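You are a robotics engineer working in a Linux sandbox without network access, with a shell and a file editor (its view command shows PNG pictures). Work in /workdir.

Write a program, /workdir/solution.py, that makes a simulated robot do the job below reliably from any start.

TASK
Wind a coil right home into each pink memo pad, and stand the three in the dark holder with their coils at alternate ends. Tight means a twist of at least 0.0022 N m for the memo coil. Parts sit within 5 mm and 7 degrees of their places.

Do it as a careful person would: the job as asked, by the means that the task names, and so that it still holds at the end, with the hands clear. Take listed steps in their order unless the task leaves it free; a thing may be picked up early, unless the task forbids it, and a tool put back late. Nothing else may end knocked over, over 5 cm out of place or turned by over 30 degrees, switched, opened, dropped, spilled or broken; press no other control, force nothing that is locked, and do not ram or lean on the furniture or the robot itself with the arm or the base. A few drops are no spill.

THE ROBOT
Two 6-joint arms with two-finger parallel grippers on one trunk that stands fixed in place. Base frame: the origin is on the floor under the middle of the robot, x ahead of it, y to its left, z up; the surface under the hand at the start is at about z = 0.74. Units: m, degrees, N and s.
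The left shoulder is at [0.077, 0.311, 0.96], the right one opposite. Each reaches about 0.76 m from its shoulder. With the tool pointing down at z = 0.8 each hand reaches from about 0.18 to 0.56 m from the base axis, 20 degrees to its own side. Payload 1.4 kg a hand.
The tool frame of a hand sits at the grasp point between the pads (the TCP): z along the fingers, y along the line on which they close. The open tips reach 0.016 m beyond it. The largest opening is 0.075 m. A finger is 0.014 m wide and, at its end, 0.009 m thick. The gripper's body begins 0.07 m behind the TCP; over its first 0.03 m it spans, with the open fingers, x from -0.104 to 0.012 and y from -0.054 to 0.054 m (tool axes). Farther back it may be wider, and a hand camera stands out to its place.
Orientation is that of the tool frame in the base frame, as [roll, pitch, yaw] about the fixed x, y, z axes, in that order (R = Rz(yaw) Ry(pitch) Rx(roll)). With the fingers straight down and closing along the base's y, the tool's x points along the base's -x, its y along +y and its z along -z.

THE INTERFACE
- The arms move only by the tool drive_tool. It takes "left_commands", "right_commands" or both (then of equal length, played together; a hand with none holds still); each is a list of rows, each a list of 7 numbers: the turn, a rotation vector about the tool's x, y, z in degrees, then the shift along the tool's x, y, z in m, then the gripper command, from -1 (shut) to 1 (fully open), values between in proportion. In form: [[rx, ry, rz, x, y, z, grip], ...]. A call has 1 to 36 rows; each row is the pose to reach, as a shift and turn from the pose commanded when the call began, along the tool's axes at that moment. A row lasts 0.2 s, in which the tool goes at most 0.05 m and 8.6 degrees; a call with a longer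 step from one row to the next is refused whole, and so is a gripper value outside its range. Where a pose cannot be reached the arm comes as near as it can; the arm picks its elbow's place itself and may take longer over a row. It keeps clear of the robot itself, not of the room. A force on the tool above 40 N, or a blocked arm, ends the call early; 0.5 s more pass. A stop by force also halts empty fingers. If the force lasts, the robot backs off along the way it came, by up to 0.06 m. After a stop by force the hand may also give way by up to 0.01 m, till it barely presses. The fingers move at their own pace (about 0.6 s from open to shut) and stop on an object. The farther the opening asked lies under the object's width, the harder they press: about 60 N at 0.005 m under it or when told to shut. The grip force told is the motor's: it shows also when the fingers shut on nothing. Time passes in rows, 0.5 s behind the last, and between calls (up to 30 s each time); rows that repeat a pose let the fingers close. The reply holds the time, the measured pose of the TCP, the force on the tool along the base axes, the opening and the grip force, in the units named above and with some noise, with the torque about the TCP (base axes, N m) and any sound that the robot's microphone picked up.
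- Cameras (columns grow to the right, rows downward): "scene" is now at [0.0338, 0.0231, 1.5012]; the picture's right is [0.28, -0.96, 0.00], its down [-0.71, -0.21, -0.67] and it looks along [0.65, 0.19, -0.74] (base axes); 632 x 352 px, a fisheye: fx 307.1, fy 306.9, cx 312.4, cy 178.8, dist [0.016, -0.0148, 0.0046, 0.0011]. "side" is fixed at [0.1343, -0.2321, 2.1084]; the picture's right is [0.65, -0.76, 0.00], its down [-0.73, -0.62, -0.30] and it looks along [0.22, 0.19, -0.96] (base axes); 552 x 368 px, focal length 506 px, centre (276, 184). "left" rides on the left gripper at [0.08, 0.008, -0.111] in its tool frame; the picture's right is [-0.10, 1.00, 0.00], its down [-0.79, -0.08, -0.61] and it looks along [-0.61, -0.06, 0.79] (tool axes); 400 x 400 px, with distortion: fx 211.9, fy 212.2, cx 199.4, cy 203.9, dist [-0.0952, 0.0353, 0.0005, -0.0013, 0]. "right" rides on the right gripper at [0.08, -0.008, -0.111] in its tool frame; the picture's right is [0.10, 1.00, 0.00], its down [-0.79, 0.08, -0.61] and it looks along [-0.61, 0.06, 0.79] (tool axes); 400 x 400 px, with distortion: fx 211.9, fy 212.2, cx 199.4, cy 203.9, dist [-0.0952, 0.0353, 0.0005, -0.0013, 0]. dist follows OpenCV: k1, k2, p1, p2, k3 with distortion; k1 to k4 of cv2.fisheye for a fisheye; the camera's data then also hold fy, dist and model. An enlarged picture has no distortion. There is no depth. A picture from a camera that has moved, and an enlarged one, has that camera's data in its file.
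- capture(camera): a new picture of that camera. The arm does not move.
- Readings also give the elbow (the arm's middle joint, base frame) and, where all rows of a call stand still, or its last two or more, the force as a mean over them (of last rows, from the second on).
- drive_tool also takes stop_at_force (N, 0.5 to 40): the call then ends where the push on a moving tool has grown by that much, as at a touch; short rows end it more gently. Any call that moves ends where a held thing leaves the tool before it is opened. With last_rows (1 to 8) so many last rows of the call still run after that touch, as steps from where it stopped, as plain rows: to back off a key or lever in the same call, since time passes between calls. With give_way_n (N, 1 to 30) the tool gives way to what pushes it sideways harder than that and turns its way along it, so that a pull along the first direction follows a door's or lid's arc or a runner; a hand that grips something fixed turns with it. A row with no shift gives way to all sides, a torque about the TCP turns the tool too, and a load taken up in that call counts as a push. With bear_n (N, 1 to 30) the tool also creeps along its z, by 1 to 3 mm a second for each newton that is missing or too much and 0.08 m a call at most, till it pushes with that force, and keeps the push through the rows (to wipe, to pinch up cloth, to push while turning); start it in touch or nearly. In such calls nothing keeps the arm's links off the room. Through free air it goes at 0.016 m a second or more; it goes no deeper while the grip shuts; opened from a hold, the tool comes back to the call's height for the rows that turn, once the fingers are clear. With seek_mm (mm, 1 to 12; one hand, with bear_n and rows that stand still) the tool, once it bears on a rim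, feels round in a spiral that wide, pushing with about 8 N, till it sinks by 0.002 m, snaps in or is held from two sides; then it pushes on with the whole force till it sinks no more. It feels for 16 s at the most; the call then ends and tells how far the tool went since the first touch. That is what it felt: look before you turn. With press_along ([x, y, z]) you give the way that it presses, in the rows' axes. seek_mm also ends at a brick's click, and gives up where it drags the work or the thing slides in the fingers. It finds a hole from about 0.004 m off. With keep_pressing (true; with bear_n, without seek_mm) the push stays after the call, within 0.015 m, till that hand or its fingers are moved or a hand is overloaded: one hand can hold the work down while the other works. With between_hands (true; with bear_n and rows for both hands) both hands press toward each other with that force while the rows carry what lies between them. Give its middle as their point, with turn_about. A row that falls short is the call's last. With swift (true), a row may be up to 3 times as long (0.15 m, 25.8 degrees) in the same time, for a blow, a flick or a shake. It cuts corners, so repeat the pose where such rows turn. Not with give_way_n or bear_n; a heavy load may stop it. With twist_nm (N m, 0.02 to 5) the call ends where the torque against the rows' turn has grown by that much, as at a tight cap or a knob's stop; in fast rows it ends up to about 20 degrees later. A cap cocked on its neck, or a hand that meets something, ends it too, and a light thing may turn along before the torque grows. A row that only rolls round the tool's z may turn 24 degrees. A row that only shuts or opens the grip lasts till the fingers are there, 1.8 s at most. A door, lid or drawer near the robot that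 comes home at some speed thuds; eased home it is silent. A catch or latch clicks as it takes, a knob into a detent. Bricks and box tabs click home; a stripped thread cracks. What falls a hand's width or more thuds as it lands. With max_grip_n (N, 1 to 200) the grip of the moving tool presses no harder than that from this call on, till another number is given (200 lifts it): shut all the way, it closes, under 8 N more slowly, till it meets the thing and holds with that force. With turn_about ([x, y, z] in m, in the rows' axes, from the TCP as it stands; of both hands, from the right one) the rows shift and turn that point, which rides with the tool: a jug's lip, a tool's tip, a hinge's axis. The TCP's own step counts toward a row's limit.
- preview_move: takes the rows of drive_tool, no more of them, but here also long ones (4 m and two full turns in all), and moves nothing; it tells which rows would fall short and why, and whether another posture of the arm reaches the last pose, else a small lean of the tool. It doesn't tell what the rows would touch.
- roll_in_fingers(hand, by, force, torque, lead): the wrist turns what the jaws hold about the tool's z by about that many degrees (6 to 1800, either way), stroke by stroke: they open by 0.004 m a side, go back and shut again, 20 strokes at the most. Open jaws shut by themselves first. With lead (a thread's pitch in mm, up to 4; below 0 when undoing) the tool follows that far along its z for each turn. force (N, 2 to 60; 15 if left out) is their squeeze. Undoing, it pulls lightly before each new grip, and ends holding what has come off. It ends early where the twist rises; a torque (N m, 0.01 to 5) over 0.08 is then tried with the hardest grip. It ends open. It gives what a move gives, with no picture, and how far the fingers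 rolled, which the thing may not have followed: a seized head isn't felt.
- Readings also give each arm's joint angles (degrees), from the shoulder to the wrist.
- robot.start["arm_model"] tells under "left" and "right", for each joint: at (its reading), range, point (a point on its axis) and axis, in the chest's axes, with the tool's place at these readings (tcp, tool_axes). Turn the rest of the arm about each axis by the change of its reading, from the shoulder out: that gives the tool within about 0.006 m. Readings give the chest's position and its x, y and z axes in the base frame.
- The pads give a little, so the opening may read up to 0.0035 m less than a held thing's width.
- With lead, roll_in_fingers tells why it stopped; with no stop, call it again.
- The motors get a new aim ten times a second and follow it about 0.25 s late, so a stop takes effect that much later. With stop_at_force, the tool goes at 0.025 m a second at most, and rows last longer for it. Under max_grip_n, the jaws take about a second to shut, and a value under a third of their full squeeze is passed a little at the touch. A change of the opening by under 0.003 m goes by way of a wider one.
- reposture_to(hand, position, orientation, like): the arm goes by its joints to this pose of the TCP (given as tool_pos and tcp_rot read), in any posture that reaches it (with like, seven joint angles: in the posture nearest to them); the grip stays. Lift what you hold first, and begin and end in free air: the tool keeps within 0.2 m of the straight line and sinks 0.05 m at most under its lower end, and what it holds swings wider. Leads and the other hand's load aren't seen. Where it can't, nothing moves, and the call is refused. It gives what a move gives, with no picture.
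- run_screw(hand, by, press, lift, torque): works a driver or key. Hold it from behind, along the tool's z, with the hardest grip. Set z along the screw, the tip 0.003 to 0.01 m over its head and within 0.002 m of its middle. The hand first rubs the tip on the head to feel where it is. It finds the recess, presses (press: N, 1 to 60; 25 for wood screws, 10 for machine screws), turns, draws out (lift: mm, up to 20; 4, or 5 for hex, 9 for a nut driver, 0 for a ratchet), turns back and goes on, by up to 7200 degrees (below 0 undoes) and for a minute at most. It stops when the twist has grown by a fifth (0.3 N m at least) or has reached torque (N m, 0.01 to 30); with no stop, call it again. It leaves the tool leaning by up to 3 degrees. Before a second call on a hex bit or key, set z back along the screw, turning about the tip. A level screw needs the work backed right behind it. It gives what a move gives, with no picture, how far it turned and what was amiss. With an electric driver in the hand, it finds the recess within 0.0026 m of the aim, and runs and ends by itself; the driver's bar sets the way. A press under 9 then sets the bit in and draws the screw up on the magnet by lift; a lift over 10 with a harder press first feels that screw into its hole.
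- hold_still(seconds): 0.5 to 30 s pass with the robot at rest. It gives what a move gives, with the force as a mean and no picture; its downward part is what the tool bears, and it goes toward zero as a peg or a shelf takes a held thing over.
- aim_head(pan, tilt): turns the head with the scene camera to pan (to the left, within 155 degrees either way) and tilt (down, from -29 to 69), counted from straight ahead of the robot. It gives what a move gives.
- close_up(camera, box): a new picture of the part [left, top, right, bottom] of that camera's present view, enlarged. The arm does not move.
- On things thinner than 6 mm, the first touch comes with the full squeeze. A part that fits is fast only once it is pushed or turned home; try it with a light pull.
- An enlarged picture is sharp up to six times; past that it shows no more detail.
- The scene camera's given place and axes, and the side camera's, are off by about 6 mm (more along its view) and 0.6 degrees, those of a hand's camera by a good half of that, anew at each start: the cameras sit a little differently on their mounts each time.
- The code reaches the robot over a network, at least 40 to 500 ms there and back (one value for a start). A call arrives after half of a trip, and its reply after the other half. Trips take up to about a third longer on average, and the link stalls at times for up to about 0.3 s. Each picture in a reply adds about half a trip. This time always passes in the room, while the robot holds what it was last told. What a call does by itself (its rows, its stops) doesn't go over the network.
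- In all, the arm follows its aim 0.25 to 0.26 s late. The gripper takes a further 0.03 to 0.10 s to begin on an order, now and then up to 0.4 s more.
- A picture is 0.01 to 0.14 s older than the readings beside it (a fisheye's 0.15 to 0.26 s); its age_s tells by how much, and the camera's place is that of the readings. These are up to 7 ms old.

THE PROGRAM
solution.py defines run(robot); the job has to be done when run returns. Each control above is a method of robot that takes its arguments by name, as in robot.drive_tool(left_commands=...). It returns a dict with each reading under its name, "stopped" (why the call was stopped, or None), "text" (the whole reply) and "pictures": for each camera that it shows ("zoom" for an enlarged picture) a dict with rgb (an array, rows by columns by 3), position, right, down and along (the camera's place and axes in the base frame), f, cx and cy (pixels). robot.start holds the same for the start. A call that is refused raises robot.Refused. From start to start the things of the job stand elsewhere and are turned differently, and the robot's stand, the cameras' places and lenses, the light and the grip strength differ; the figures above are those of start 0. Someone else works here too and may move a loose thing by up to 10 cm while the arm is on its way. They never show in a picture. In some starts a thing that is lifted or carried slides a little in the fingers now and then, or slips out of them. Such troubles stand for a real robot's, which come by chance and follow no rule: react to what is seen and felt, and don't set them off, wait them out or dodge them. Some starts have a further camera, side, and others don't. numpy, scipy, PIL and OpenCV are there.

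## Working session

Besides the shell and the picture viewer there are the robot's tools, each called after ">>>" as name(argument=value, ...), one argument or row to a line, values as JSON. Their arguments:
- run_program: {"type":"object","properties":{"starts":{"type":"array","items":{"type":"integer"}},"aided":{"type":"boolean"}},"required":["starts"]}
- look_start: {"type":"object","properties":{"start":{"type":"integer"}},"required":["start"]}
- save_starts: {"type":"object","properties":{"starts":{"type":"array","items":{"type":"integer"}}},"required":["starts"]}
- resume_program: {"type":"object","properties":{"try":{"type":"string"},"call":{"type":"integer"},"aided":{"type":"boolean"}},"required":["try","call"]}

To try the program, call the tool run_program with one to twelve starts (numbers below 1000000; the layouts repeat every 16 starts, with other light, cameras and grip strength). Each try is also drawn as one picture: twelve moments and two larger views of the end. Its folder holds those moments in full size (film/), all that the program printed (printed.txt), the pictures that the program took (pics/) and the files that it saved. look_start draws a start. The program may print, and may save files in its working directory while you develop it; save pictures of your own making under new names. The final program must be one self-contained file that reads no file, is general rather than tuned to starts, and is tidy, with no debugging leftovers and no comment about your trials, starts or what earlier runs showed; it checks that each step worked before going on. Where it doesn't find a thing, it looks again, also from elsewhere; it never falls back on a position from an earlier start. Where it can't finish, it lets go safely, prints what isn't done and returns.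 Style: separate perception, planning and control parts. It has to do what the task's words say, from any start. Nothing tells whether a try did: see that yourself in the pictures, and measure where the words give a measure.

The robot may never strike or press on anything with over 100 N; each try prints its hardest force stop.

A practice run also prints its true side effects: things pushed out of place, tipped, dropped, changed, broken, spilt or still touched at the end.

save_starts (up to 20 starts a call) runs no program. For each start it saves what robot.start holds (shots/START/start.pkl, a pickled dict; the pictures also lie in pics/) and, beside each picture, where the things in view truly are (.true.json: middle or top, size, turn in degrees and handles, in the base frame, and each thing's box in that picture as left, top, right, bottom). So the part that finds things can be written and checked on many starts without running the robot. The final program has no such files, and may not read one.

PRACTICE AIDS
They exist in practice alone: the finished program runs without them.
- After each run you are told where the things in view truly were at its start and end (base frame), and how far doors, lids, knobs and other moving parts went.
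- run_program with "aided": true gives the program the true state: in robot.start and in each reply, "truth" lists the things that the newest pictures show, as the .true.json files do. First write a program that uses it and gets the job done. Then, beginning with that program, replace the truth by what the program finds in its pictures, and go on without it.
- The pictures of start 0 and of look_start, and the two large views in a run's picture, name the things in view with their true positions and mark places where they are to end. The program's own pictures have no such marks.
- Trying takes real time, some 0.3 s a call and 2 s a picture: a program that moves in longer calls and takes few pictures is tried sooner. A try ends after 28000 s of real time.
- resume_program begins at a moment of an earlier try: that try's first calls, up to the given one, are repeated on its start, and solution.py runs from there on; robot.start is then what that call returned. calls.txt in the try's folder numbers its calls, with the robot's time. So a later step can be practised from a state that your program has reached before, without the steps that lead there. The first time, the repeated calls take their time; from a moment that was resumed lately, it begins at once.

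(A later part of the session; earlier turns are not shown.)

```bash
cd /workdir && cat src/p3_world.py
```

```text
# ---------------------------------------------------------------------------
# Perception: the bench
# ---------------------------------------------------------------------------

def level_grid(middle, half_x, half_y, cell):
    """Points on a level plane round a middle; x grows down the rows and y along them."""
    xs, ys = (np.arange(-round(half / cell), round(half / cell) + 1) * cell for half in (half_x, half_y))
    return np.stack(np.broadcast_arrays(xs[:, None], ys, 0.0), axis=-1) + middle


def plan_view(view, camera, grid):
    """The picture as seen from above on a level grid, and the cells that it covers."""
    points = carry(inverse(camera), grid)
    return sample(view.rgb, view.pixels(points)), view.shows(points, 1)


def find_plates(view, camera):
    """Rough x, y and yaw (radians) of the three wooden plates, by name; those not seen are left out."""
    grid = level_grid((0.5, 0, TABLE_HEIGHT + PLATE), 0.4, 0.7, 4 * MM)
    offsets = level_grid((0, 0, 0), 0.16, 0.16, 4 * MM)
    rgb, covered = plan_view(view, camera, grid)
    tone = chroma(rgb)
    warm = (covered & (tone[..., 0] > 0.06)).astype(np.float32)
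    not_cloth = (~covered | (tone[..., 0] > 0.03)).astype(np.float32)
    pink = (covered & (tone[..., 1] > 0.1)).astype(np.float32)
    found = {}
    for name, shape in FIXTURES.items():
        best = 0.45
        for yaw in range(-44, 45, 4):
            outside = (abs(carry(turn("z", -yaw), offsets)) - shape.high[0])[..., :2].max(axis=-1)
            plate, ring = outside < 0, (outside > 10 * MM) & (outside < 30 * MM)
            pads = np.minimum(cv2.filter2D(pink, -1, plate / plate.sum()) / 0.01, 1)
            score = (cv2.filter2D(warm, -1, plate / plate.sum()) - 1.5 * cv2.filter2D(not_cloth, -1, ring / ring.sum())
                     - 0.3 * (1 - pads if name == "rack" else pads))
            cell = np.unravel_index(score.argmax(), score.shape)
            if score[cell] > best:
                best, found[name] = score[cell], (*grid[cell][:2], np.radians(yaw))
        LOG("   plate", name, best, np.array(found.get(name, ())))
    return found


def find_standing_pad(view, camera, grid, free):
    """The rough pose of a pad on the free cells of a grid on the cloth, either way round, or None.

    A cell is under a pad if the picture is pink or white both at the foot and at the top above it.
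    """
    under = free.copy()
    for height in (5 * MM, PAD_HEIGHT / 2, PAD_HEIGHT - 3 * MM):
        rgb, covered = plan_view(view, camera, grid + (0, 0, height))
        tone, bright = chroma(rgb), rgb.max(axis=-1)
        cloth = np.median(tone[covered], axis=0)
        under &= covered & (np.linalg.norm(tone - cloth, axis=-1) > 0.07) & (bright > 0.6 * np.median(bright))
    count, labels = cv2.connectedComponents(under.astype(np.uint8))
    for label in range(1, count):
        middle, sides, angle = cv2.minAreaRect((grid[labels == label][:, :2] / MM).astype(np.float32))
        if abs(max(sides) * MM - PAD_LENGTH) < 20 * MM and 3 * MM < min(sides) * MM < 3 * PAD_THICKNESS:
            return upright((*np.array(middle) * MM, grid[0, 0, 2]), angle + 90 * (sides[1] > sides[0]))
    return None


ArmState = namedtuple("ArmState", "tool joints gap")
Sight = namedtuple("Sight", "camera pose views")


def read_arm(reply, hand):
    rotation = Rotation.from_euler("xyz", reply[f"{hand}_tcp_rot"], degrees=True).as_matrix()
    return ArmState(frame(rotation, reply[f"{hand}_tool_pos"]),
                    np.radians(reply[f"{hand}_joint angles"])[Chain.JOINTS], reply[f"{hand}_finger_gap"])


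class World:
    """Where everything is.

    One Kalman filter holds the places of the fixtures together with how far the joints and
    cameras are off their readings. Each loose thing is held relative to what bears it.
    """

    DOUBTS = {
        "left joints": spread(2.0, np.radians(2.0)), "right joints": spread(2.0, np.radians(2.0)),
        "left": spread(0.3, 2.5 * MM), "right": spread(0.3, 2.5 * MM), "scene": spread(0.5, 4 * MM),
        "play": np.radians([0.15, 0.1, 0.1, 0.1, 0.15, 0.2]), "table": np.array([4 * MM]),
        **{name: np.array([12 * MM, 12 * MM, np.radians(3)]) for name in FIXTURES},
    }

    def __init__(self, start):
        self.chains = {hand: Chain(start, hand) for hand in HANDS}
        self.note(start)
        self.mounts = {hand: inverse(self.arms[hand].tool) @ picture_pose(start["pictures"][hand])
                       for hand in HANDS}
        ends = np.cumsum([len(doubt) for doubt in self.DOUBTS.values()])
        self.part = {name: slice(end - len(doubt), end) for (name, doubt), end in zip(self.DOUBTS.items(), ends)}
        self.values = np.zeros(ends[-1])
        self.covariance = np.diag(np.concatenate(list(self.DOUBTS.values())) ** 2)
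        self.things = {}
        self.playing = None
        self.postures = {hand: self.arms[hand].joints for hand in HANDS}

    def note(self, reply):
        self.arms = {hand: read_arm(reply, hand) for hand in HANDS}

    def _reset(self, name, values=0.0):
        part = self.part[name]
        self.values[part] = values
        self.covariance[part, :] = self.covariance[:, part] = 0.0
        self.covariance[part, part] = np.diag(self.DOUBTS[name] ** 2)

    def set_out(self, plates):
        """Begin with the plates as roughly found, the pads in the rack and the coils on their pegs."""
        for name, place in plates.items():
            self._reset(name, place)
        self.things.update({pad: ("rack", slot) for pad, slot in zip(PADS, RACK_SLOTS)})
        self.things.update({coil: ("board", peg) for coil, peg in PEGS.items()})

    def joint_errors(self, hand, values=None):
        values = self.values if values is None else values
        return values[self.part[f"{hand} joints"]] + values[self.part["play"]] * (hand == self.playing)

    def pose(self, name, values=None):
        values = self.values if values is None else values
        if name in self.things:
            bearer, relative = self.things[name]
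            return self.pose(bearer, values) @ relative
        if name in HANDS:
            chain, arm = self.chains[name], self.arms[name]
            return (chain.tool(arm.joints + self.joint_errors(name, values))
                    @ inverse(chain.tool(arm.joints)) @ arm.tool)
        table = shift(z=TABLE_HEIGHT + values[self.part["table"]][0])
        if name == "table":
            return table
        x, y, yaw = values[self.part[name]]
        return table @ nudge((0, 0, yaw, x, y, PLATE))

    def bearer(self, name):
        return self.things[name][0]

    def borne_by(self, bearer):
        """The first thing that a hand, pad or fixture bears, or None."""
        return next((name for name in self.things if self.bearer(name) == bearer), None)

    def put(self, name, bearer, pose=None):
        """From now on a thing moves with that bearer."""
        pose = self.pose(name) if pose is None else pose
        self.things[name] = (bearer, inverse(self.pose(bearer)) @ pose)

    def over(self, fixture, points):
        """Which points are above a fixture's plate."""
        return (abs(carry(inverse(self.pose(fixture)), points)) < FIXTURES[fixture].high[0])[..., :2].all(axis=-1)

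    def let_fall(self, name):
        """A thing has left the fingers: a coil is to be sought on its peg, a pad on whatever is under it."""
        if name in COILS:
            self.things[name] = ("board", PEGS[name])
        else:
            bearer = next((fixture for fixture in FIXTURES if self.over(fixture, self.pose(name)[:3, 3])), "table")
            self.things[name] = (bearer, levelled(inverse(self.pose(bearer)) @ self.pose(name)))

    def camera(self, sight, values=None):
        values = self.values if values is None else values
        seat = self.pose(sight.camera, values) @ self.mounts[sight.camera] if sight.camera in HANDS else sight.pose
        return seat @ nudge(values[self.part[sight.camera]])

    def scene(self, sight, values=None, without=None):
        """The solid things, posed in the frame of the sight's camera."""
        shapes = {**FIXTURES, **{hand: gripper_shape(self.arms[hand].gap) for hand in HANDS},
                  **dict.fromkeys(PADS, PAD)}
        back = inverse(self.camera(sight, values))
        return {name: (shape, back @ self.pose(name, values)) for name, shape in shapes.items() if name != without}

    def _gain(self, measure, noise):
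        """Kalman gain and slope for a small vector that depends on the state."""
        now = measure(self.values)
        slope = np.stack([(measure(self.values + 1e-6 * unit) - now) / 1e-6
                          for unit in np.eye(len(self.values))], axis=1)
        expected = slope @ self.covariance @ slope.T + noise ** 2 * np.eye(len(now))
        return self.covariance @ slope.T @ np.linalg.inv(expected), slope

    def begin_sight(self, camera, pose):
        """A new picture: the joints' play is unknown again, and their sag may have changed."""
        self._reset("play")
        self.playing = camera
        if camera in HANDS:
            self.arms[camera] = self.arms[camera]._replace(tool=pose @ inverse(self.mounts[camera]))
            moved = np.linalg.norm((self.arms[camera].joints - self.postures[camera])[:4])
            self.postures[camera] = self.arms[camera].joints
            self.loosen(camera, np.hypot(0.03, 0.2 * moved))

    def loosen(self, hand, degrees):
        """Trust less what has been learnt of an arm's joints."""
        part = self.part[f"{hand} joints"]
        self.covariance[part, part] += np.eye(6) * np.radians(degrees) ** 2

    def observe(self, sight, search=0.0):
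        """Learn from the outlines of the fixtures. With search, the camera may be so many radians off."""
        values = self.values
        if search:
            goal = self.camera(sight) @ best_turn(sight.views[0], self.scene(sight), FIXTURES, search)
            gain, _ = self._gain(lambda trial: difference(self.camera(sight, trial), goal), 1e-4)
            values = values - gain @ difference(self.camera(sight), goal)

        def find(trial, reach):
            scene = self.scene(sight, trial)
            return [find_edges(view, scene, name, reach)
                    for view in (sight.views[:1] if reach > 3 else sight.views) for name in FIXTURES]

        def poses_of(trial):
            back = inverse(self.camera(sight, trial))
            return {name: back @ self.pose(name, trial) for name in FIXTURES}

        fit = adjust(find, poses_of, self.values, np.linalg.inv(self.covariance), values,
                     (10, 7, 5, 3, 2) if search else (5, 3, 2))
        LOG("   observe", sight.camera, fit.agreeing.sum(), fit.sought.sum(), STEP(self.camera(sight, fit.values), self.camera(sight)))
        if fit.agreeing.sum() < max(25, 0.45 * fit.sought.sum()):
            return False
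        self.values, self.covariance = fit.values, np.linalg.inv(fit.information)
        return True

    def centre_on(self, hand, point):
        """Learn from a point that is known to lie midway between the shut fingers."""
        part = self.part[hand]
        seen = inverse(self.pose(hand) @ self.mounts[hand] @ nudge(self.values[part]))
        held = {name: seen @ self.pose(name) for name in self.things if self.bearer(name) == hand}

        def aside(values):
            return carry(self.mounts[hand] @ nudge(values[part]) @ seen, point)[1:2]

        LOG("   centre_on", hand, aside(self.values) * 1e3)
        gain, slope = self._gain(aside, 0.3 * MM)
        self.values = self.values - gain @ aside(self.values)
        self.covariance = self.covariance - gain @ slope @ self.covariance
        for name, pose in held.items():
            self.things[name] = (hand, self.mounts[hand] @ nudge(self.values[part]) @ pose)


class Eyes:
    """Takes pictures and brings the world up to date with them."""

    def __init__(self, robot, world):
        self.robot, self.world = robot, world

    def capture(self, camera, points=None):
        """A whole picture and, given points, an enlarged one around them."""
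        picture = self.robot.capture(camera=camera)["pictures"][camera]
        pose = picture_pose(picture)
        self.world.begin_sight(camera, pose)
        sight = Sight(camera, pose, [View(picture, pose)])
        if points is not None:
            self.enlarge(sight, points)
        return sight

    def enlarge(self, sight, points):
        whole = sight.views[0]
        pixels = whole.pixels(carry(inverse(self.world.camera(sight)), points))
        half = np.clip(np.ptp(pixels, axis=0).max() / 2 + 3, 20, whole.size.min() / 2 - 1)
        middle = np.clip((pixels.min(axis=0) + pixels.max(axis=0)) / 2, half, whole.size - half)
        box = [int(value) for value in np.r_[middle - half, middle + half]]
        sight.views.append(View(self.robot.close_up(camera=sight.camera, box=box)["pictures"]["zoom"], sight.pose))

    def look(self, hand, points):
        """A picture by a hand's camera, enlarged around some points, from which the hand's place is learnt."""
        sight = self.capture(hand, points)
        if not self.world.observe(sight):
            covariance = self.world.covariance.copy()
            self.world.loosen(hand, 0.7)
            if self.world.observe(sight, search=0.07):
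                self.enlarge(sight, points)
            else:
                self.world.covariance = covariance
        return sight

    def survey(self):
        """Find the three fixtures with the head's camera."""
        sight = self.capture("scene")
        plates = find_plates(sight.views[0], sight.pose)
        if len(plates) < len(FIXTURES):
            return False
        self.world.set_out(plates)
        for name in FIXTURES:
            self.enlarge(sight, self.around(name, 15 * MM))
        return self.world.observe(sight, search=0.02)

    def around(self, name, margin=5 * MM):
        """The corners of a box round a thing."""
        if name in COILS:
            low, high = np.array([-COIL_RADIUS, -COIL_RADIUS, 0]), np.array([COIL_RADIUS, COIL_RADIUS, COIL_LENGTH])
        else:
            shape = FIXTURES.get(name, PAD)
            low, high = shape.low[0], shape.high[0]
        return carry(self.world.pose(name), list(product(*zip(low - margin, high + margin))))

    def _expect_pad(self, name):
        """Where a pad may be on what bears it: poses, the likeliest first; the pivot of its freedom; the doubt."""
        bearer, relative = self.world.things[name]
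        along, upward, pivot = (0, 3, -3), (0,), np.zeros(3)
        if bearer in HANDS:
            upward += (-3.75, -7.5, -11.25, -15, -18.75, 3.75)
            pivot = carry(inverse(relative), (0, 0, PINCH)) * (1, 0, 1)
            square = swung(relative[:3, 1], (0, np.sign(relative[1, 1]), 0)) @ frame(relative[:3, :3])
            relative = shift(z=PINCH) @ square @ shift(*-pivot)
            doubt = spread((1, 1.5, 1), (1.5 * MM, 1.5 * MM, 2 * MM))
        elif bearer == "table":
            along += (9, -9, 15, -15)
            relative, doubt = levelled(relative), spread((0.7, 0.5, 5), (6 * MM, 6 * MM, 1.5 * MM))
        else:
            relative, doubt = levelled(relative), spread((1.5, 0.3, 1), (3 * MM, 1.5 * MM, 0.2 * MM))
        pose = self.world.pose(bearer) @ relative
        return [pose @ shift(x * MM, 0, z * MM) for x, z in product(along, upward)], pivot, doubt

    def see_pad(self, sight, name, coil=None, ways=(0,)):
        """Measure a pad near where it is thought to be, together with the coil in it if one is named."""
        poses, pivot, doubt = self._expect_pad(name)
        camera, scene = self.world.camera(sight), self.world.scene(sight, without=name)
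        guesses = [inverse(camera) @ pose @ turn("z", way) for pose, way in product(poses, ways)]
        if coil is None:
            pose = fit_pad(sight.views, scene, guesses[:1], pivot, doubt)
        else:
            pose = fit_pad(sight.views, scene, guesses, pivot, doubt, self.world.things[coil][1])
        if pose is not None:
            LOG("   see", name, STEP(camera @ pose, self.world.pose(name)))
            self.world.put(name, self.world.bearer(name), camera @ pose)
        return pose is not None

    def search_cloth(self, name):
        """Look with the head's camera for a pad that stands on the cloth, far round its last place."""
        grid = level_grid((*self.world.pose(name)[:2, 3], self.world.pose("table")[2, 3]), 0.16, 0.16, 1.5 * MM)
        free = ~np.any([self.world.over(fixture, grid) for fixture in FIXTURES], axis=0)
        sight = self.capture("scene", grid.reshape(-1, 3))
        pose = find_standing_pad(sight.views[-1], self.world.camera(sight), grid, free)
        LOG("   search", name, None if pose is None else (pose[:3, 3] * 1e3, heading(pose)))
        if pose is not None:
            before = self.world.things[name]
            self.world.put(name, "table", pose)
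            self.enlarge(sight, self.around(name, 25 * MM))
            if not self.see_pad(sight, name, self.world.borne_by(name), ways=(0, 180)):
                self.world.things[name] = before

    def see_coil(self, sight, name, reach=4.5 * MM):
        """Measure a coil near where it is thought to be."""
        camera = self.world.camera(sight)
        pose = fit_coil(sight.views[-1], self.world.scene(sight), inverse(camera) @ self.world.pose(name), reach)
        if pose is not None:
            LOG("   see", name, STEP(camera @ pose, self.world.pose(name)))
            self.world.put(name, self.world.bearer(name), camera @ pose)
        return pose is not None
```

```bash
cd /workdir && cat src/p4_planning.py src/p5_control.py
```

```text
# ---------------------------------------------------------------------------
# Planning
# ---------------------------------------------------------------------------

FINGERS_DOWN = turn("y", 180)
SIDE = {"left": 1, "right": -1}
COIL_PINCH, PAD_PINCH = 15 * MM, 20 * MM  # how far below its top a thing is held

Strokes = namedtuple("Strokes", "lean first last")


def hand_at(point, yaw, lean, roll=0.0):
    """The tool pose that pinches at a point; its fingers lean from straight down towards the yaw."""
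    return upright(point, yaw) @ turn("x", roll) @ turn("y", -lean) @ FINGERS_DOWN @ shift(z=-PINCH)


def hand_terms(pose):
    """The point, yaw, lean and roll that give a tool pose."""
    yaw, roll, pitch = Rotation.from_matrix((pose @ FINGERS_DOWN)[:3, :3]).as_euler("ZXY", degrees=True)
    return np.r_[carry(pose, (0, 0, PINCH)), yaw, -pitch, roll]


def glide(start, goal, step, degrees=7.5):
    """Evenly spaced poses after start up to goal. The yaw never goes round behind the hand."""
    first, last = hand_terms(start), hand_terms(goal)
    swing = abs(last - first)[3:]
    way = np.linalg.norm((last - first)[:3])
    count = int(np.ceil(max(1, way / step, np.hypot(swing[0] + swing[2], swing[1]) / degrees)))
    return [hand_at(terms[:3], *terms[3:]) for terms in np.linspace(first, last, count + 1)[1:]]


def winding(start, axis, degrees, room=np.inf):
    """Poses after start that turn clockwise about an upright axis and follow the pitch as far as there is room."""
    angles = np.linspace(0, degrees, int(degrees / 7.5) + 2)[1:]
    return [upright((*axis[:2], -min(angle / 360 * COIL_PITCH, room)), -angle) @ shift(*-axis[:2]) @ start
            for angle in angles]


def raised(pose, height):
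    return shift(z=height) @ pose


class Planner:
    """Chooses hand poses that the arms can reach."""

    SPARE = 4.0
    STRAIGHTEST_ELBOW = np.radians(32)

    def __init__(self, world):
        self.world = world

    def joints_for(self, hand, pose):
        """The joint readings at which the tool is truly at a pose, or None if there are none."""
        chain, errors = self.world.chains[hand], self.world.joint_errors(hand)
        seed = chain.home.copy()
        offset, home = pose[:2, 3] - chain.points[0, :2], chain.points[3, :2] - chain.points[0, :2]
        swing = np.arctan2(offset[1], offset[0]) - np.arctan2(home[1], home[0])
        seed[0] += swing * chain.axes[0, 2]
        seed[5] += (np.radians(hand_terms(pose)[3] - hand_terms(chain.home_tool)[3]) - swing) * chain.axes[5, 2]
        joints = chain.solve(pose, seed)
        return None if joints is None else joints - errors

    def reaches(self, hand, *poses):
        for pose in poses:
            joints = self.joints_for(hand, pose)
            if (joints is None or self.world.chains[hand].margin(joints) < self.SPARE
                    or joints[2] < self.STRAIGHTEST_ELBOW):
                return False
        return True

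    def command(self, hand, pose):
        """The pose to ask for, in the robot's own readings, so that the tool truly gets to a pose."""
        joints = self.joints_for(hand, pose)
        if joints is None:
            raise Trouble(f"the {hand} hand cannot reach {np.round(pose[:3, 3], 3)}")
        return self.world.chains[hand].tool(joints)

    def parking(self, hand):
        return hand_at((0.27, SIDE[hand] * 0.46, 0.97), 0, 0)

    def view_of(self, hand, point, yaw, lean, distance):
        """A pose from which the hand's camera sees a point, or None."""
        for slant in range(lean, 46, 10):
            pose = hand_at(point, yaw, slant) @ shift(z=-distance)
            if self.reaches(hand, pose):
                return pose
        return None

    def strokes(self, hand, thread):
        """Lean, first yaw and last yaw of the best winding stroke about a pad's thread."""
        ends = [carry(thread, (0, 0, height)) for height in (PAD_HEIGHT + 14 * MM, PAD_HEIGHT + COIL_LENGTH)]
        options = []
        for lean in (15, 20, 25, 30):
            first = None
            for yaw in range(90, -131, -10):
                if not self.reaches(hand, *(hand_at(point, yaw, lean) for point in ends)):
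                    first = None
                    continue
                first = yaw if first is None else first
                options.append((min(first - yaw, 200) - 4 * lean, -abs(first + yaw + 40), lean, first, yaw))
        if not options or max(options)[3] - max(options)[4] < 60:
            raise Trouble("a pad is out of reach for winding")
        return Strokes(*max(options)[2:])

    def entry_yaw(self, hand, thread, strokes):
        """The yaw at which to bring a coil over a thread."""
        lean, first, last = strokes
        point = carry(thread, (0, 0, PAD_HEIGHT + COIL_LENGTH + 5 * MM))
        for yaw in range(min(first, 40), last + 80, -10):
            if self.reaches(hand, hand_at(point, yaw, lean)):
                return yaw
        return min(first, last + 90)

    def coil_grip(self, hand, coil, lean):
        """The tool pose at which to take a standing coil."""
        point = carry(coil, (0, 0, COIL_LENGTH - COIL_PINCH))
        for slant, yaw in product((lean, lean + 5), (20, -20, 0, -45, 45, -70)):
            grip = hand_at(point, yaw, slant)
            if self.reaches(hand, grip, raised(grip, 85 * MM)):
                return grip
        raise Trouble("a coil is out of reach")

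    def pad_grip(self, hand, pad, place):
        """A grip across a pad's faces, in the pad's frame, that serves both where it is and at a place."""
        for lean, yaw in product((10, 15, 20, 25), (0, 180)):
            grip = hand_at((0, 0, PAD_HEIGHT - PAD_PINCH), yaw, lean)
            if self.reaches(hand, *(raised(pose @ grip, height) for pose in (pad, place) for height in (0, 55 * MM))):
                return grip
        return None

    def cloth_places(self):
        """Poses for a pad on the free cloth in front of the fixtures."""
        x, z = self.world.pose("rack")[0, 3] - 0.165, self.world.pose("table")[2, 3]
        yaws = (-80, -100, -60, -40, -20, 0, 100, 80, 120, 140, 160, 180)
        return [upright((x, y, z), yaw) for y, yaw in product((0.02, 0.06, -0.02, 0.1, -0.1), yaws)]

    def passing(self, pad, slot):
        """Which hand can stand a pad where on the cloth, for the right hand to take it on to a slot."""
        for place, hand in product(self.cloth_places(), HANDS):
            if self.pad_grip(hand, pad, place) is not None and self.pad_grip("right", place, slot) is not None:
                return hand, place
        raise Trouble("there is no way to pass a pad on to the holder")

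    def resting_place(self, hand, grip):
        """Where on the cloth a hand can stand the pad that it holds with that grip."""
        for place in self.cloth_places():
            if self.reaches(hand, place @ grip, raised(place @ grip, 55 * MM)):
                return place
        raise Trouble("there is no place to stand a pad")


# ---------------------------------------------------------------------------
# Control
# ---------------------------------------------------------------------------

FULL_GAP = 75 * MM
CLEAR_HEIGHT = 0.14  # above the table
BRISK, STEADY, GENTLE, CREEPING = 30 * MM, 12 * MM, 6 * MM, 2 * MM  # per row
TOUCH, CONTACT = 3.5, 6.0  # newtons

# The fingers slip on a coil that is home at many times the twist that makes it tight.
Grip = namedtuple("Grip", "width force")
GRIPS = {**dict.fromkeys(COILS, Grip(COIL_WIDTH, 8)), **dict.fromkeys(PADS, Grip(PAD_THICKNESS, 20))}


class Arm:
    """Drives one arm to true poses; the planner turns those into the robot's own."""

    def __init__(self, robot, hand, world, planner):
        self.robot, self.hand, self.world, self.planner = robot, hand, world, planner
        self.aim = world.arms[hand].tool
        self.grip = 2 * min(world.arms[hand].gap, FULL_GAP) / FULL_GAP - 1
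        self.force = np.zeros(3)

    @property
    def pose(self):
        return self.world.pose(self.hand)

    @property
    def gap(self):
        return self.world.arms[self.hand].gap

    @property
    def is_shut(self):
        return self.grip == -1

    @property
    def pressing(self):
        return np.linalg.norm(self.force) > CONTACT

    def _drive(self, aims, **options):
        """Play poses as rows, each relative to the aim at which its call begins."""
        for first in range(0, len(aims), 36):
            batch = aims[first:first + 36]
            steps = [inverse(self.aim) @ aim for aim in batch]
            rows = [[*Rotation.from_matrix(step[:3, :3]).as_rotvec(degrees=True).tolist(),
                     *step[:3, 3].tolist(), float(self.grip)] for step in steps]
            reply = self.robot.drive_tool(**{f"{self.hand}_commands": rows}, **options)
            self.world.note(reply)
            self.force = np.array(reply.get(f"{self.hand}_mean force", reply[f"{self.hand}_ft_force"]))
            self.aim, reading = batch[-1], self.world.arms[self.hand].tool
            distance, angle = apart(self.aim, reading)
            LOG("      drive", self.hand, len(rows), STEP(reading, self.aim), self.force, self.gap, reply["stopped"] or "")
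            if reply["stopped"] or (not self.pressing and (distance > 6 * MM or angle > 2)):
                self.aim = reading
            if reply["stopped"]:
                raise Trouble(f"the {self.hand} arm was stopped: {reply['stopped']}")

    def follow(self, poses):
        """Go through true poses, passing over any on the way that are out of reach."""
        aims = [self.aim]
        for pose in [pose for pose in poses[:-1] if self.planner.joints_for(self.hand, pose) is not None] + poses[-1:]:
            aims += glide(aims[-1], self.planner.command(self.hand, pose), 45 * MM, 8.2)
        self._drive(aims[1:] + aims[-1:])

    def go(self, *goals, step=BRISK):
        """Go along straight legs through some poses, by at most step in a row."""
        for legs, tolerance in ((goals, 6 * MM), (goals[-1:], 12 * MM)):
            poses = [self.pose @ inverse(self.world.arms[self.hand].tool) @ self.aim]
            for goal in legs:
                poses += glide(poses[-1], goal, step)
            self.follow(poses[1:])
            if apart(self.pose, goals[-1])[0] < (12 * MM if self.pressing else tolerance):
                return
            if self.pressing:
                break
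        raise Trouble(f"the {self.hand} hand did not get to where it was sent")

    def travel(self, goal):
        """Take the empty hand over the top of everything to a pose."""
        level = self.world.pose("table")[2, 3] + CLEAR_HEIGHT
        rise, drop = (raised(pose, max(0.0, level - pose[2, 3])) for pose in (self.pose, goal))
        self.go(rise, drop, goal)

    def park(self):
        self.travel(self.planner.parking(self.hand))

    def rise(self, height, step=GENTLE):
        self.go(raised(self.pose, height), step=step)

    def settle(self, goal, tolerance, about=None):
        """Lead the aim on until the readings agree with a pose nearby, or the hand meets something.

        The tolerance holds at the origin and along the axes of a pose that rides with the tool.
        """
        lever = np.eye(4) if about is None else inverse(goal) @ about
        wanted = self.planner.command(self.hand, goal) @ lever
        for _ in range(10):
            miss = difference(inverse(self.world.arms[self.hand].tool @ lever) @ wanted, np.eye(4))
            if self.pressing or (abs(miss) < tolerance).all():
                return
            aim = self.aim @ lever @ nudge(0.7 * miss * (abs(miss) > tolerance / 2)) @ inverse(lever)
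            self._drive(glide(self.aim, aim, STEADY) + [aim])

    def creep(self, way):
        """A short straight move of the aim, which keeps the lead that it has been given."""
        step = difference(*(self.planner.command(self.hand, pose) for pose in (shift(*way) @ self.pose, self.pose)))
        count = int(np.linalg.norm(way) / CREEPING) + 1
        aims = [displaced(self.aim, part * step) for part in np.linspace(0, 1, count + 1)[1:]]
        self._drive(aims + aims[-1:] * 3)

    def touch_down(self, depth):
        """Lower what is held until it bears, which should be after about that depth."""
        free, start = min(self.force[2], 1.0), self.pose[2, 3]
        step = depth - 1 * MM
        while self.force[2] - free < TOUCH:
            if start - self.pose[2, 3] > depth + 15 * MM:
                raise Trouble(f"the {self.hand} hand met nothing to set its load on")
            self.creep((0, 0, -max(step, 1.5 * MM)))
            step = 0.0

    def open(self, gap):
        self.grip = 2 * gap / FULL_GAP - 1
        self._drive([self.aim] * 2)

    def shut_on(self, name):
        self.grip = -1.0
        self._drive([self.aim] * 2, max_grip_n=GRIPS[name].force)
        self.check_grip(name)

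    def check_grip(self, name):
        if abs(self.gap - GRIPS[name].width) > 3 * MM:
            raise Trouble(f"{name} is not between the fingers")

    def look_for(self, name, see):
        """Call see() until it is content: twice from here, then, if the fingers are open, from other sides."""
        if see() or see():
            return
        if not self.is_shut:
            x, y, z, yaw, lean, _ = hand_terms(self.pose)
            for swing in (30, -30, 60):
                pose = hand_at((x, y, z + 10 * MM), yaw + swing, lean)
                if self.planner.reaches(self.hand, pose):
                    self.go(pose, step=STEADY)
                    if see():
                        return
        raise Trouble(f"{name} was not found")
```

```bash
cd /workdir && cat src/p6_job.py
```

```text
# ---------------------------------------------------------------------------
# The job: winding the coils
# ---------------------------------------------------------------------------

COIL_GAP, PAD_GAP = 28 * MM, 22 * MM
NEAR_ENOUGH = spread(0.8, 0.8 * MM)
OVER_THREAD = spread(0.8, (0.5 * MM, 0.5 * MM, 1.2 * MM))
OVER_SLOT = spread((0.6, 0.8, 0.2), (1.2 * MM, 0.25 * MM, 1.5 * MM))


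class Winding:
    """Takes one coil off its peg and winds it home into a pad that stands in the rack."""

    def __init__(self, arm, eyes, coil, pad):
        self.arm, self.eyes, self.world, self.planner = arm, eyes, arm.world, arm.planner
        self.coil, self.pad = coil, pad
        self.tight = False

    @property
    def thread(self):
        return self.world.pose(self.pad) @ THREAD

    @property
    def on_thread(self):
        """The coil's pose in the frame of the thread."""
        return inverse(self.thread) @ self.world.pose(self.coil)

    @property
    def degrees_left(self):
        return (self.on_thread[2, 3] - COIL_HOME) / COIL_PITCH * 360

    def run(self):
        strokes = self.planner.strokes(self.arm.hand, self.thread)
        LOG("bind", self.coil, self.pad, strokes)
        if self.world.bearer(self.coil) not in (self.arm.hand, self.pad):
            self.take(strokes.lean)
        if self.world.bearer(self.coil) == self.arm.hand:
            self.enter(strokes)
        self.wind(strokes)

    def see_coil(self):
        sight = self.eyes.look(self.arm.hand, self.eyes.around(self.coil))
        return self.eyes.see_coil(sight, self.coil) or self.eyes.see_coil(sight, self.coil, reach=9 * MM)

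    def see_at_thread(self):
        end_of_pad = carry(self.world.pose(self.pad), [(-PAD_LENGTH / 2, 0, PAD_HEIGHT / 2), (0, 0, PAD_HEIGHT)])
        sight = self.eyes.look(self.arm.hand, np.vstack([self.eyes.around(self.coil), end_of_pad]))
        seen = self.eyes.see_pad(sight, self.pad) and self.eyes.see_coil(sight, self.coil)
        LOG("   coil on thread", STEP(self.on_thread, np.eye(4)))
        return seen

    def look_at_thread(self):
        self.arm.look_for(f"{self.coil} at {self.pad}", self.see_at_thread)

    def take(self, lean):
        arm, coil = self.arm, self.coil
        arm.open(35 * MM)
        arm.travel(raised(self.planner.coil_grip(arm.hand, self.world.pose(coil), lean), 30 * MM))
        arm.look_for(coil, self.see_coil)
        grip = self.planner.coil_grip(arm.hand, self.world.pose(coil), lean)
        arm.go(grip, step=GENTLE)
        arm.settle(grip, NEAR_ENOUGH)
        arm.shut_on(coil)
        self.world.put(coil, arm.hand)
        arm.go(raised(grip, 35 * MM), step=GENTLE)
        arm.go(raised(grip, 85 * MM), step=STEADY)
        arm.check_grip(coil)
        self.see_coil()

    def holding_at(self, point, yaw):
        """The tool pose at that yaw which has the held coil upright, its foot at a point."""
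        held = inverse(self.world.pose(self.coil)) @ self.arm.pose
        return upright(point, yaw - hand_terms(held)[3]) @ held

    def enter(self, strokes):
        """Set the coil's end on the first hole and turn it in until it stands by itself."""
        arm, coil = self.arm, self.coil
        yaw = self.planner.entry_yaw(arm.hand, self.thread, strokes)

        def over_thread(height):
            return self.holding_at(carry(self.thread, (0, 0, PAD_HEIGHT)) + (0, 0, height), yaw)

        clear = raised(arm.pose, max(0.0, PAD_HEIGHT + 20 * MM - self.on_thread[2, 3]))
        arm.go(clear, over_thread(20 * MM), over_thread(14 * MM), step=STEADY)
        self.look_at_thread()
        self.world.centre_on(arm.hand, carry(self.world.pose(coil), (0, 0, COIL_LENGTH - COIL_PINCH)))
        arm.go(over_thread(3 * MM), step=CREEPING)
        for _ in range(4):
            arm.settle(over_thread(3 * MM), OVER_THREAD, self.world.pose(coil))
            self.look_at_thread()
            if np.linalg.norm(self.on_thread[:2, 3]) < 1 * MM:
                break
        seated = over_thread(COIL_SEATED - PAD_HEIGHT)
        try:
            arm.go(seated, step=CREEPING)
            arm.follow(winding(seated, self.world.pose(coil)[:3, 3], yaw - strokes.last))
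            self.look_at_thread()
            if self.on_thread[2, 3] > COIL_SEATED - 1.2 * MM or np.linalg.norm(self.on_thread[:2, 3]) > 3.5 * MM:
                raise Trouble(f"{coil} did not enter {self.pad}")
        except Trouble:
            arm.go(seated, raised(seated, 15 * MM), step=CREEPING)
            raise
        self.world.put(coil, self.pad)

    def stroke(self, strokes):
        """Take a new grip on the coil, turn it clockwise and let go."""
        degrees = strokes.first - strokes.last
        foot = self.on_thread[2, 3]
        room = max(foot - COIL_HOME, 0.0)
        point = carry(self.thread, (0, 0, max(foot + COIL_LENGTH - COIL_PINCH, PAD_HEIGHT + 15 * MM)))
        grip = hand_at(point, strokes.first, strokes.lean)
        self.arm.go(grip)
        self.arm.shut_on(self.coil)
        self.arm.follow(winding(grip, point, degrees, room))
        self.arm.open(COIL_GAP)
        turned = min(degrees, room / COIL_PITCH * 360)
        self.world.put(self.coil, self.pad, self.world.pose(self.coil) @ screwed(-turned))

    def wind(self, strokes):
        """Turn stroke by stroke until the coil stays put under the fingers, tighten it, and see that it is home."""
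        advance = span = strokes.first - strokes.last
        self.arm.open(COIL_GAP)
        self.look_at_thread()
        while advance > 0.4 * span:
            before = self.degrees_left
            for _ in range(int(np.clip(before / span - 1, 1, 3))):
                self.stroke(strokes)
            self.look_at_thread()
            advance = before - self.degrees_left
            LOG("   wind", round(before), round(self.degrees_left), span)
        stopped_at = self.degrees_left
        self.stroke(strokes)
        self.arm.rise(30 * MM, STEADY)
        self.look_at_thread()
        LOG("   home", round(self.degrees_left))
        if max(stopped_at, self.degrees_left) > 100:
            raise Trouble(f"{self.coil} stopped before it was home")
        home = upright((0, 0, self.on_thread[2, 3]), heading(self.on_thread)) @ screwed(-self.degrees_left)
        self.world.put(self.coil, self.pad, self.thread @ home)
        self.tight = True

    def put_back(self):
        """Return the held coil to its peg."""
        arm, peg = self.arm, self.world.pose("board") @ PEGS[self.coil]
        yaw = hand_terms(self.planner.coil_grip(arm.hand, peg, hand_terms(arm.pose)[4]))[3]
        arm.go(self.holding_at(carry(peg, (0, 0, 85 * MM)), yaw), step=STEADY)
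        self.see_coil()
        over = self.holding_at(carry(peg, (0, 0, 35 * MM)), yaw)
        arm.go(over, step=GENTLE)
        arm.settle(over, NEAR_ENOUGH)
        arm.touch_down(self.world.pose(self.coil)[2, 3] - peg[2, 3] - 2 * MM)
        self.world.put(self.coil, "board")


# ---------------------------------------------------------------------------
# The job: standing the pads in the holder
# ---------------------------------------------------------------------------

class Placing:
    """Brings one pad, with its coil, to its slot in the holder."""

    def __init__(self, arms, eyes, pad, slot):
        self.arms, self.eyes, self.world, self.planner = arms, eyes, eyes.world, arms["right"].planner
        self.pad, self.slot = pad, slot

    @property
    def pose(self):
        return self.world.pose(self.pad)

    @property
    def goal(self):
        return self.world.pose("holder") @ self.slot

    @property
    def offset(self):
        """The pad's pose in the frame of its slot."""
        return inverse(self.goal) @ self.pose

    @property
    def in_place(self):
        distance, angle = apart(self.pose, self.goal)
        return self.world.bearer(self.pad) == "holder" and distance < 4.5 * MM and angle < 6

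    def run(self):
        left, right = self.arms["left"], self.arms["right"]
        if self.world.bearer(self.pad) == "holder" and abs(self.offset[1, 3]) < 3 * MM:
            self.approach(right, self.goal)
        else:
            if self.planner.pad_grip("right", self.pose, self.goal) is None:
                hand, place = self.planner.passing(self.pose, self.goal)
                LOG("passing", hand, place[:3, 3], heading(place))
                (right if hand == "left" else left).park()
                self.take(self.arms[hand], place)
                self.stand_on_cloth(self.arms[hand], place)
                self.look(self.arms[hand])
            left.park()
            self.take(right, self.goal)
            self.enter_slot(right)
            self.slide_to_stop(right, 6 * MM)
        for _ in range(2):
            if abs(self.offset[0, 3]) > 3 * MM:
                self.take(right, self.goal)
                self.slide_to_stop(right, 3 * MM)
        if not self.in_place:
            raise Trouble(f"{self.pad} is not in its place in the holder")

    def see(self, arm):
        coil = self.world.borne_by(self.pad)
        sight = self.eyes.look(arm.hand, np.vstack([self.eyes.around(self.pad), self.eyes.around(coil)]))
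        return self.eyes.see_pad(sight, self.pad, coil)

    def look(self, arm):
        arm.look_for(self.pad, lambda: self.see(arm))

    def approach(self, arm, place):
        """Bring the open hand over the pad and measure it; gives a grip that also serves at a place."""
        grip = self.planner.pad_grip(arm.hand, self.pose, place)
        if grip is None:
            raise Trouble(f"{self.pad} is out of the {arm.hand} hand's reach")
        LOG("take", self.pad, arm.hand, hand_terms(grip))
        arm.open(PAD_GAP + 6 * MM * (self.world.bearer(self.pad) != "holder"))
        arm.travel(raised(self.pose @ grip, 55 * MM))
        self.look(arm)
        return grip

    def take(self, arm, place):
        grip = self.approach(arm, place)
        goal = self.pose @ grip
        if apart(arm.pose, goal)[1] > 15:
            arm.go(raised(goal, 55 * MM), step=STEADY)
        arm.go(raised(goal, 35 * MM), goal, step=GENTLE)
        arm.settle(goal, NEAR_ENOUGH)
        arm.shut_on(self.pad)
        self.world.put(self.pad, arm.hand)

    def holding_at(self, arm, pose):
        """The tool pose that has the held pad at a pose."""
        return pose @ inverse(self.pose) @ arm.pose

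    def bring_over(self, arm, place):
        """Carry the pad low and round the front of the fixtures, where it is seen how it hangs in the fingers."""
        front, _, level = self.world.pose("rack")[:3, 3] + (-0.14, 0, WALL_HEIGHT + 18 * MM)
        legs = [upright((min(pose[0, 3], front), pose[1, 3], level), heading(pose)) for pose in (self.pose, place)]
        arm.rise(level - self.pose[2, 3])
        arm.go(*(self.holding_at(arm, pose) for pose in legs), step=20 * MM)
        arm.check_grip(self.pad)
        self.see(arm)
        arm.go(*(self.holding_at(arm, pose) for pose in (legs[-1], raised(place, level - place[2, 3]))), step=STEADY)

    def let_go(self, arm, bearer):
        self.world.put(self.pad, bearer)
        arm.open(PAD_GAP)
        arm.rise(55 * MM)

    def stand_on_cloth(self, arm, place):
        """The pad may have slid down in the fingers, so the cloth is found by touch."""
        self.bring_over(arm, place)
        over = self.holding_at(arm, raised(place, 12 * MM))
        arm.go(over, step=GENTLE)
        arm.settle(over, NEAR_ENOUGH)
        arm.touch_down(self.pose[2, 3] - place[2, 3] - 4 * MM)
        LOG("   down", (self.pose[:3, 3] - place[:3, 3]) * 1e3)
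        self.let_go(arm, "table")

    def line_up(self, arm, aside):
        """Hold the pad just above the slot's walls, short of the end stop and a little to one side."""
        def over_slot():
            return self.goal @ shift(-6 * MM, aside, WALL_HEIGHT + 6 * MM)

        arm.go(self.holding_at(arm, over_slot()), step=2 * CREEPING)
        for _ in range(5):
            arm.settle(self.holding_at(arm, over_slot()), OVER_SLOT, over_slot())
            self.look(arm)
            ends = carry(self.offset, [(-22 * MM, 0, 0), (PAD_LENGTH / 2, 0, 0)])
            LOG("   ends", (ends * 1e3).ravel())
            if abs(ends[:, 1] - aside).max() < 0.4 * MM and ends[1, 0] < PAD_LENGTH / 2 - 3 * MM:
                return

    def enter_slot(self, arm):
        self.bring_over(arm, self.goal @ shift(x=-6 * MM))
        self.look(arm)
        self.world.centre_on(arm.hand, carry(self.pose, (0, 0, PAD_HEIGHT - PAD_PINCH)))
        for aside in (0, 0, 0.6, -0.6, 1.2, -1.2):
            self.line_up(arm, aside * MM)
            for height in (WALL_HEIGHT - 5 * MM, WALL_HEIGHT - 11 * MM):
                if not arm.pressing:
                    arm.creep((0, 0, height - self.offset[2, 3]))
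            LOG("   entry", self.offset[:3, 3] * 1e3, arm.force)
            self.look(arm)
            if self.offset[2, 3] < WALL_HEIGHT - 7 * MM:
                return
        raise Trouble(f"{self.pad} does not go into its slot")

    def slide_to_stop(self, arm, height):
        """Move the pad along its slot at that height, set it down and measure it."""
        x, _, z = self.offset[:3, 3]
        arm.creep(self.goal[:3, :3] @ (-1 * MM - x, 0, height - z))
        arm.touch_down(self.offset[2, 3] - 1 * MM)
        LOG("   down", self.offset[:3, 3] * 1e3)
        self.let_go(arm, "holder")
        self.look(arm)
        LOG("   in slot", STEP(self.offset, np.eye(4)))


# ---------------------------------------------------------------------------
# The job as a whole
# ---------------------------------------------------------------------------

class Job:
    TRIES = 4

    def __init__(self, robot):
        self.robot = robot
        self.mishaps = (Trouble, robot.Refused, np.linalg.LinAlgError)
        self.world = World(robot.start)
        self.eyes = Eyes(robot, self.world)
        self.planner = Planner(self.world)
        self.arms = {hand: Arm(robot, hand, self.world, self.planner) for hand in HANDS}
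        self.windings = {coil: Winding(self.arms["left"], self.eyes, coil, pad) for coil, pad in zip(COILS, PADS)}
        self.placings = {pad: Placing(self.arms, self.eyes, pad, slot) for pad, slot in zip(PADS, HOLDER_SLOTS)}

    def park(self):
        for arm in self.arms.values():
            arm.park()

    def find_fixtures(self):
        self.park()
        for pan, tilt in ((0, 55), (20, 50), (-20, 50), (0, 42), (0, 66)):
            self.robot.aim_head(pan=pan, tilt=tilt)
            self.world.note(self.robot.hold_still(seconds=0.5))
            if self.eyes.survey():
                return
        raise Trouble("the rack, the holder and the coils' board were not all found")

    def calibrate(self, arm, fixture):
        """Look at a fixture from several sides, to learn how the arm and its camera are off."""
        seen, point = 0, self.world.pose(fixture)[:3, 3]
        for yaw, lean, distance in ((0, 15, 0.17), (40, 25, 0.13), (-45, 15, 0.14), (-90, 25, 0.12), (-20, 35, 0.13),
                                    (20, 15, 0.2), (-60, 25, 0.19), (0, 35, 0.18), (-30, 5, 0.15)):
            pose = self.planner.view_of(arm.hand, point, yaw * SIDE[arm.hand], lean, distance)
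            if pose is not None:
                arm.travel(pose)
                seen += self.world.observe(self.eyes.capture(arm.hand), search=0.06 if seen else 0.15)
            if seen == 5:
                return
        if seen < 3:
            raise Trouble(f"the {arm.hand} hand's camera did not find the {fixture}")

    def clear(self, arm, keep_coil):
        """Leave a hand open above its work, with what it held standing safely."""
        held = self.world.borne_by(arm.hand)
        if held is not None and arm.gap < GRIPS[held].width / 2:
            self.world.let_fall(held)
        elif held in PADS:
            place = self.planner.resting_place(arm.hand, inverse(self.world.pose(held)) @ arm.pose)
            self.placings[held].stand_on_cloth(arm, place)
        elif held in COILS:
            if keep_coil:
                return
            self.windings[held].put_back()
        if arm.is_shut:
            arm.open(COIL_GAP)
        if arm.pose[2, 3] < self.world.pose("table")[2, 3] + CLEAR_HEIGHT + 20 * MM:
            with suppress(Trouble):
                arm.rise(40 * MM)

    def persist(self, step, *arguments, pad=None):
        """Do a step. After a mishap, clear the hands, look for its pad again and go on from there."""
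        for _ in range(self.TRIES - 1):
            try:
                return step(*arguments)
            except self.mishaps as mishap:
                print(f"Trying again: {mishap}")
            for arm in self.arms.values():
                self.clear(arm, keep_coil=True)
            if pad is not None:
                self.park()
                self.eyes.search_cloth(pad)
        return step(*arguments)

    def work(self):
        left, right = self.arms["left"], self.arms["right"]
        self.persist(self.find_fixtures)
        self.persist(self.calibrate, right, "holder")
        self.persist(right.park)
        self.persist(self.calibrate, left, "rack")
        for coil in COILS:
            self.persist(self.windings[coil].run)
        first, middle, last = PADS
        for pad in (first, last, middle):
            self.persist(self.placings[pad].run, pad=pad)
        for pad in (first, last):  # once more, as the middle one went in between them
            self.persist(self.placings[pad].run, pad=pad)

    def shortfalls(self):
        for coil, pad in zip(COILS, PADS):
            if not self.windings[coil].tight:
                yield f"{coil} is not wound home into {pad}"
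            if pad not in self.world.things or not self.placings[pad].in_place:
                yield f"{pad} does not stand in its place in the holder"

    def run(self):
        try:
            self.work()
        except self.mishaps as mishap:
            print(f"Giving up: {mishap}")
            for arm in self.arms.values():
                with suppress(*self.mishaps):
                    self.clear(arm, keep_coil=False)
        for arm in self.arms.values():
            with suppress(*self.mishaps):
                arm.park()
        missing = list(self.shortfalls())
        print("Not done: " + "; ".join(missing) if missing else "Done: three bound pads stand in the holder.")


def run(robot):
    Job(robot).run()
```

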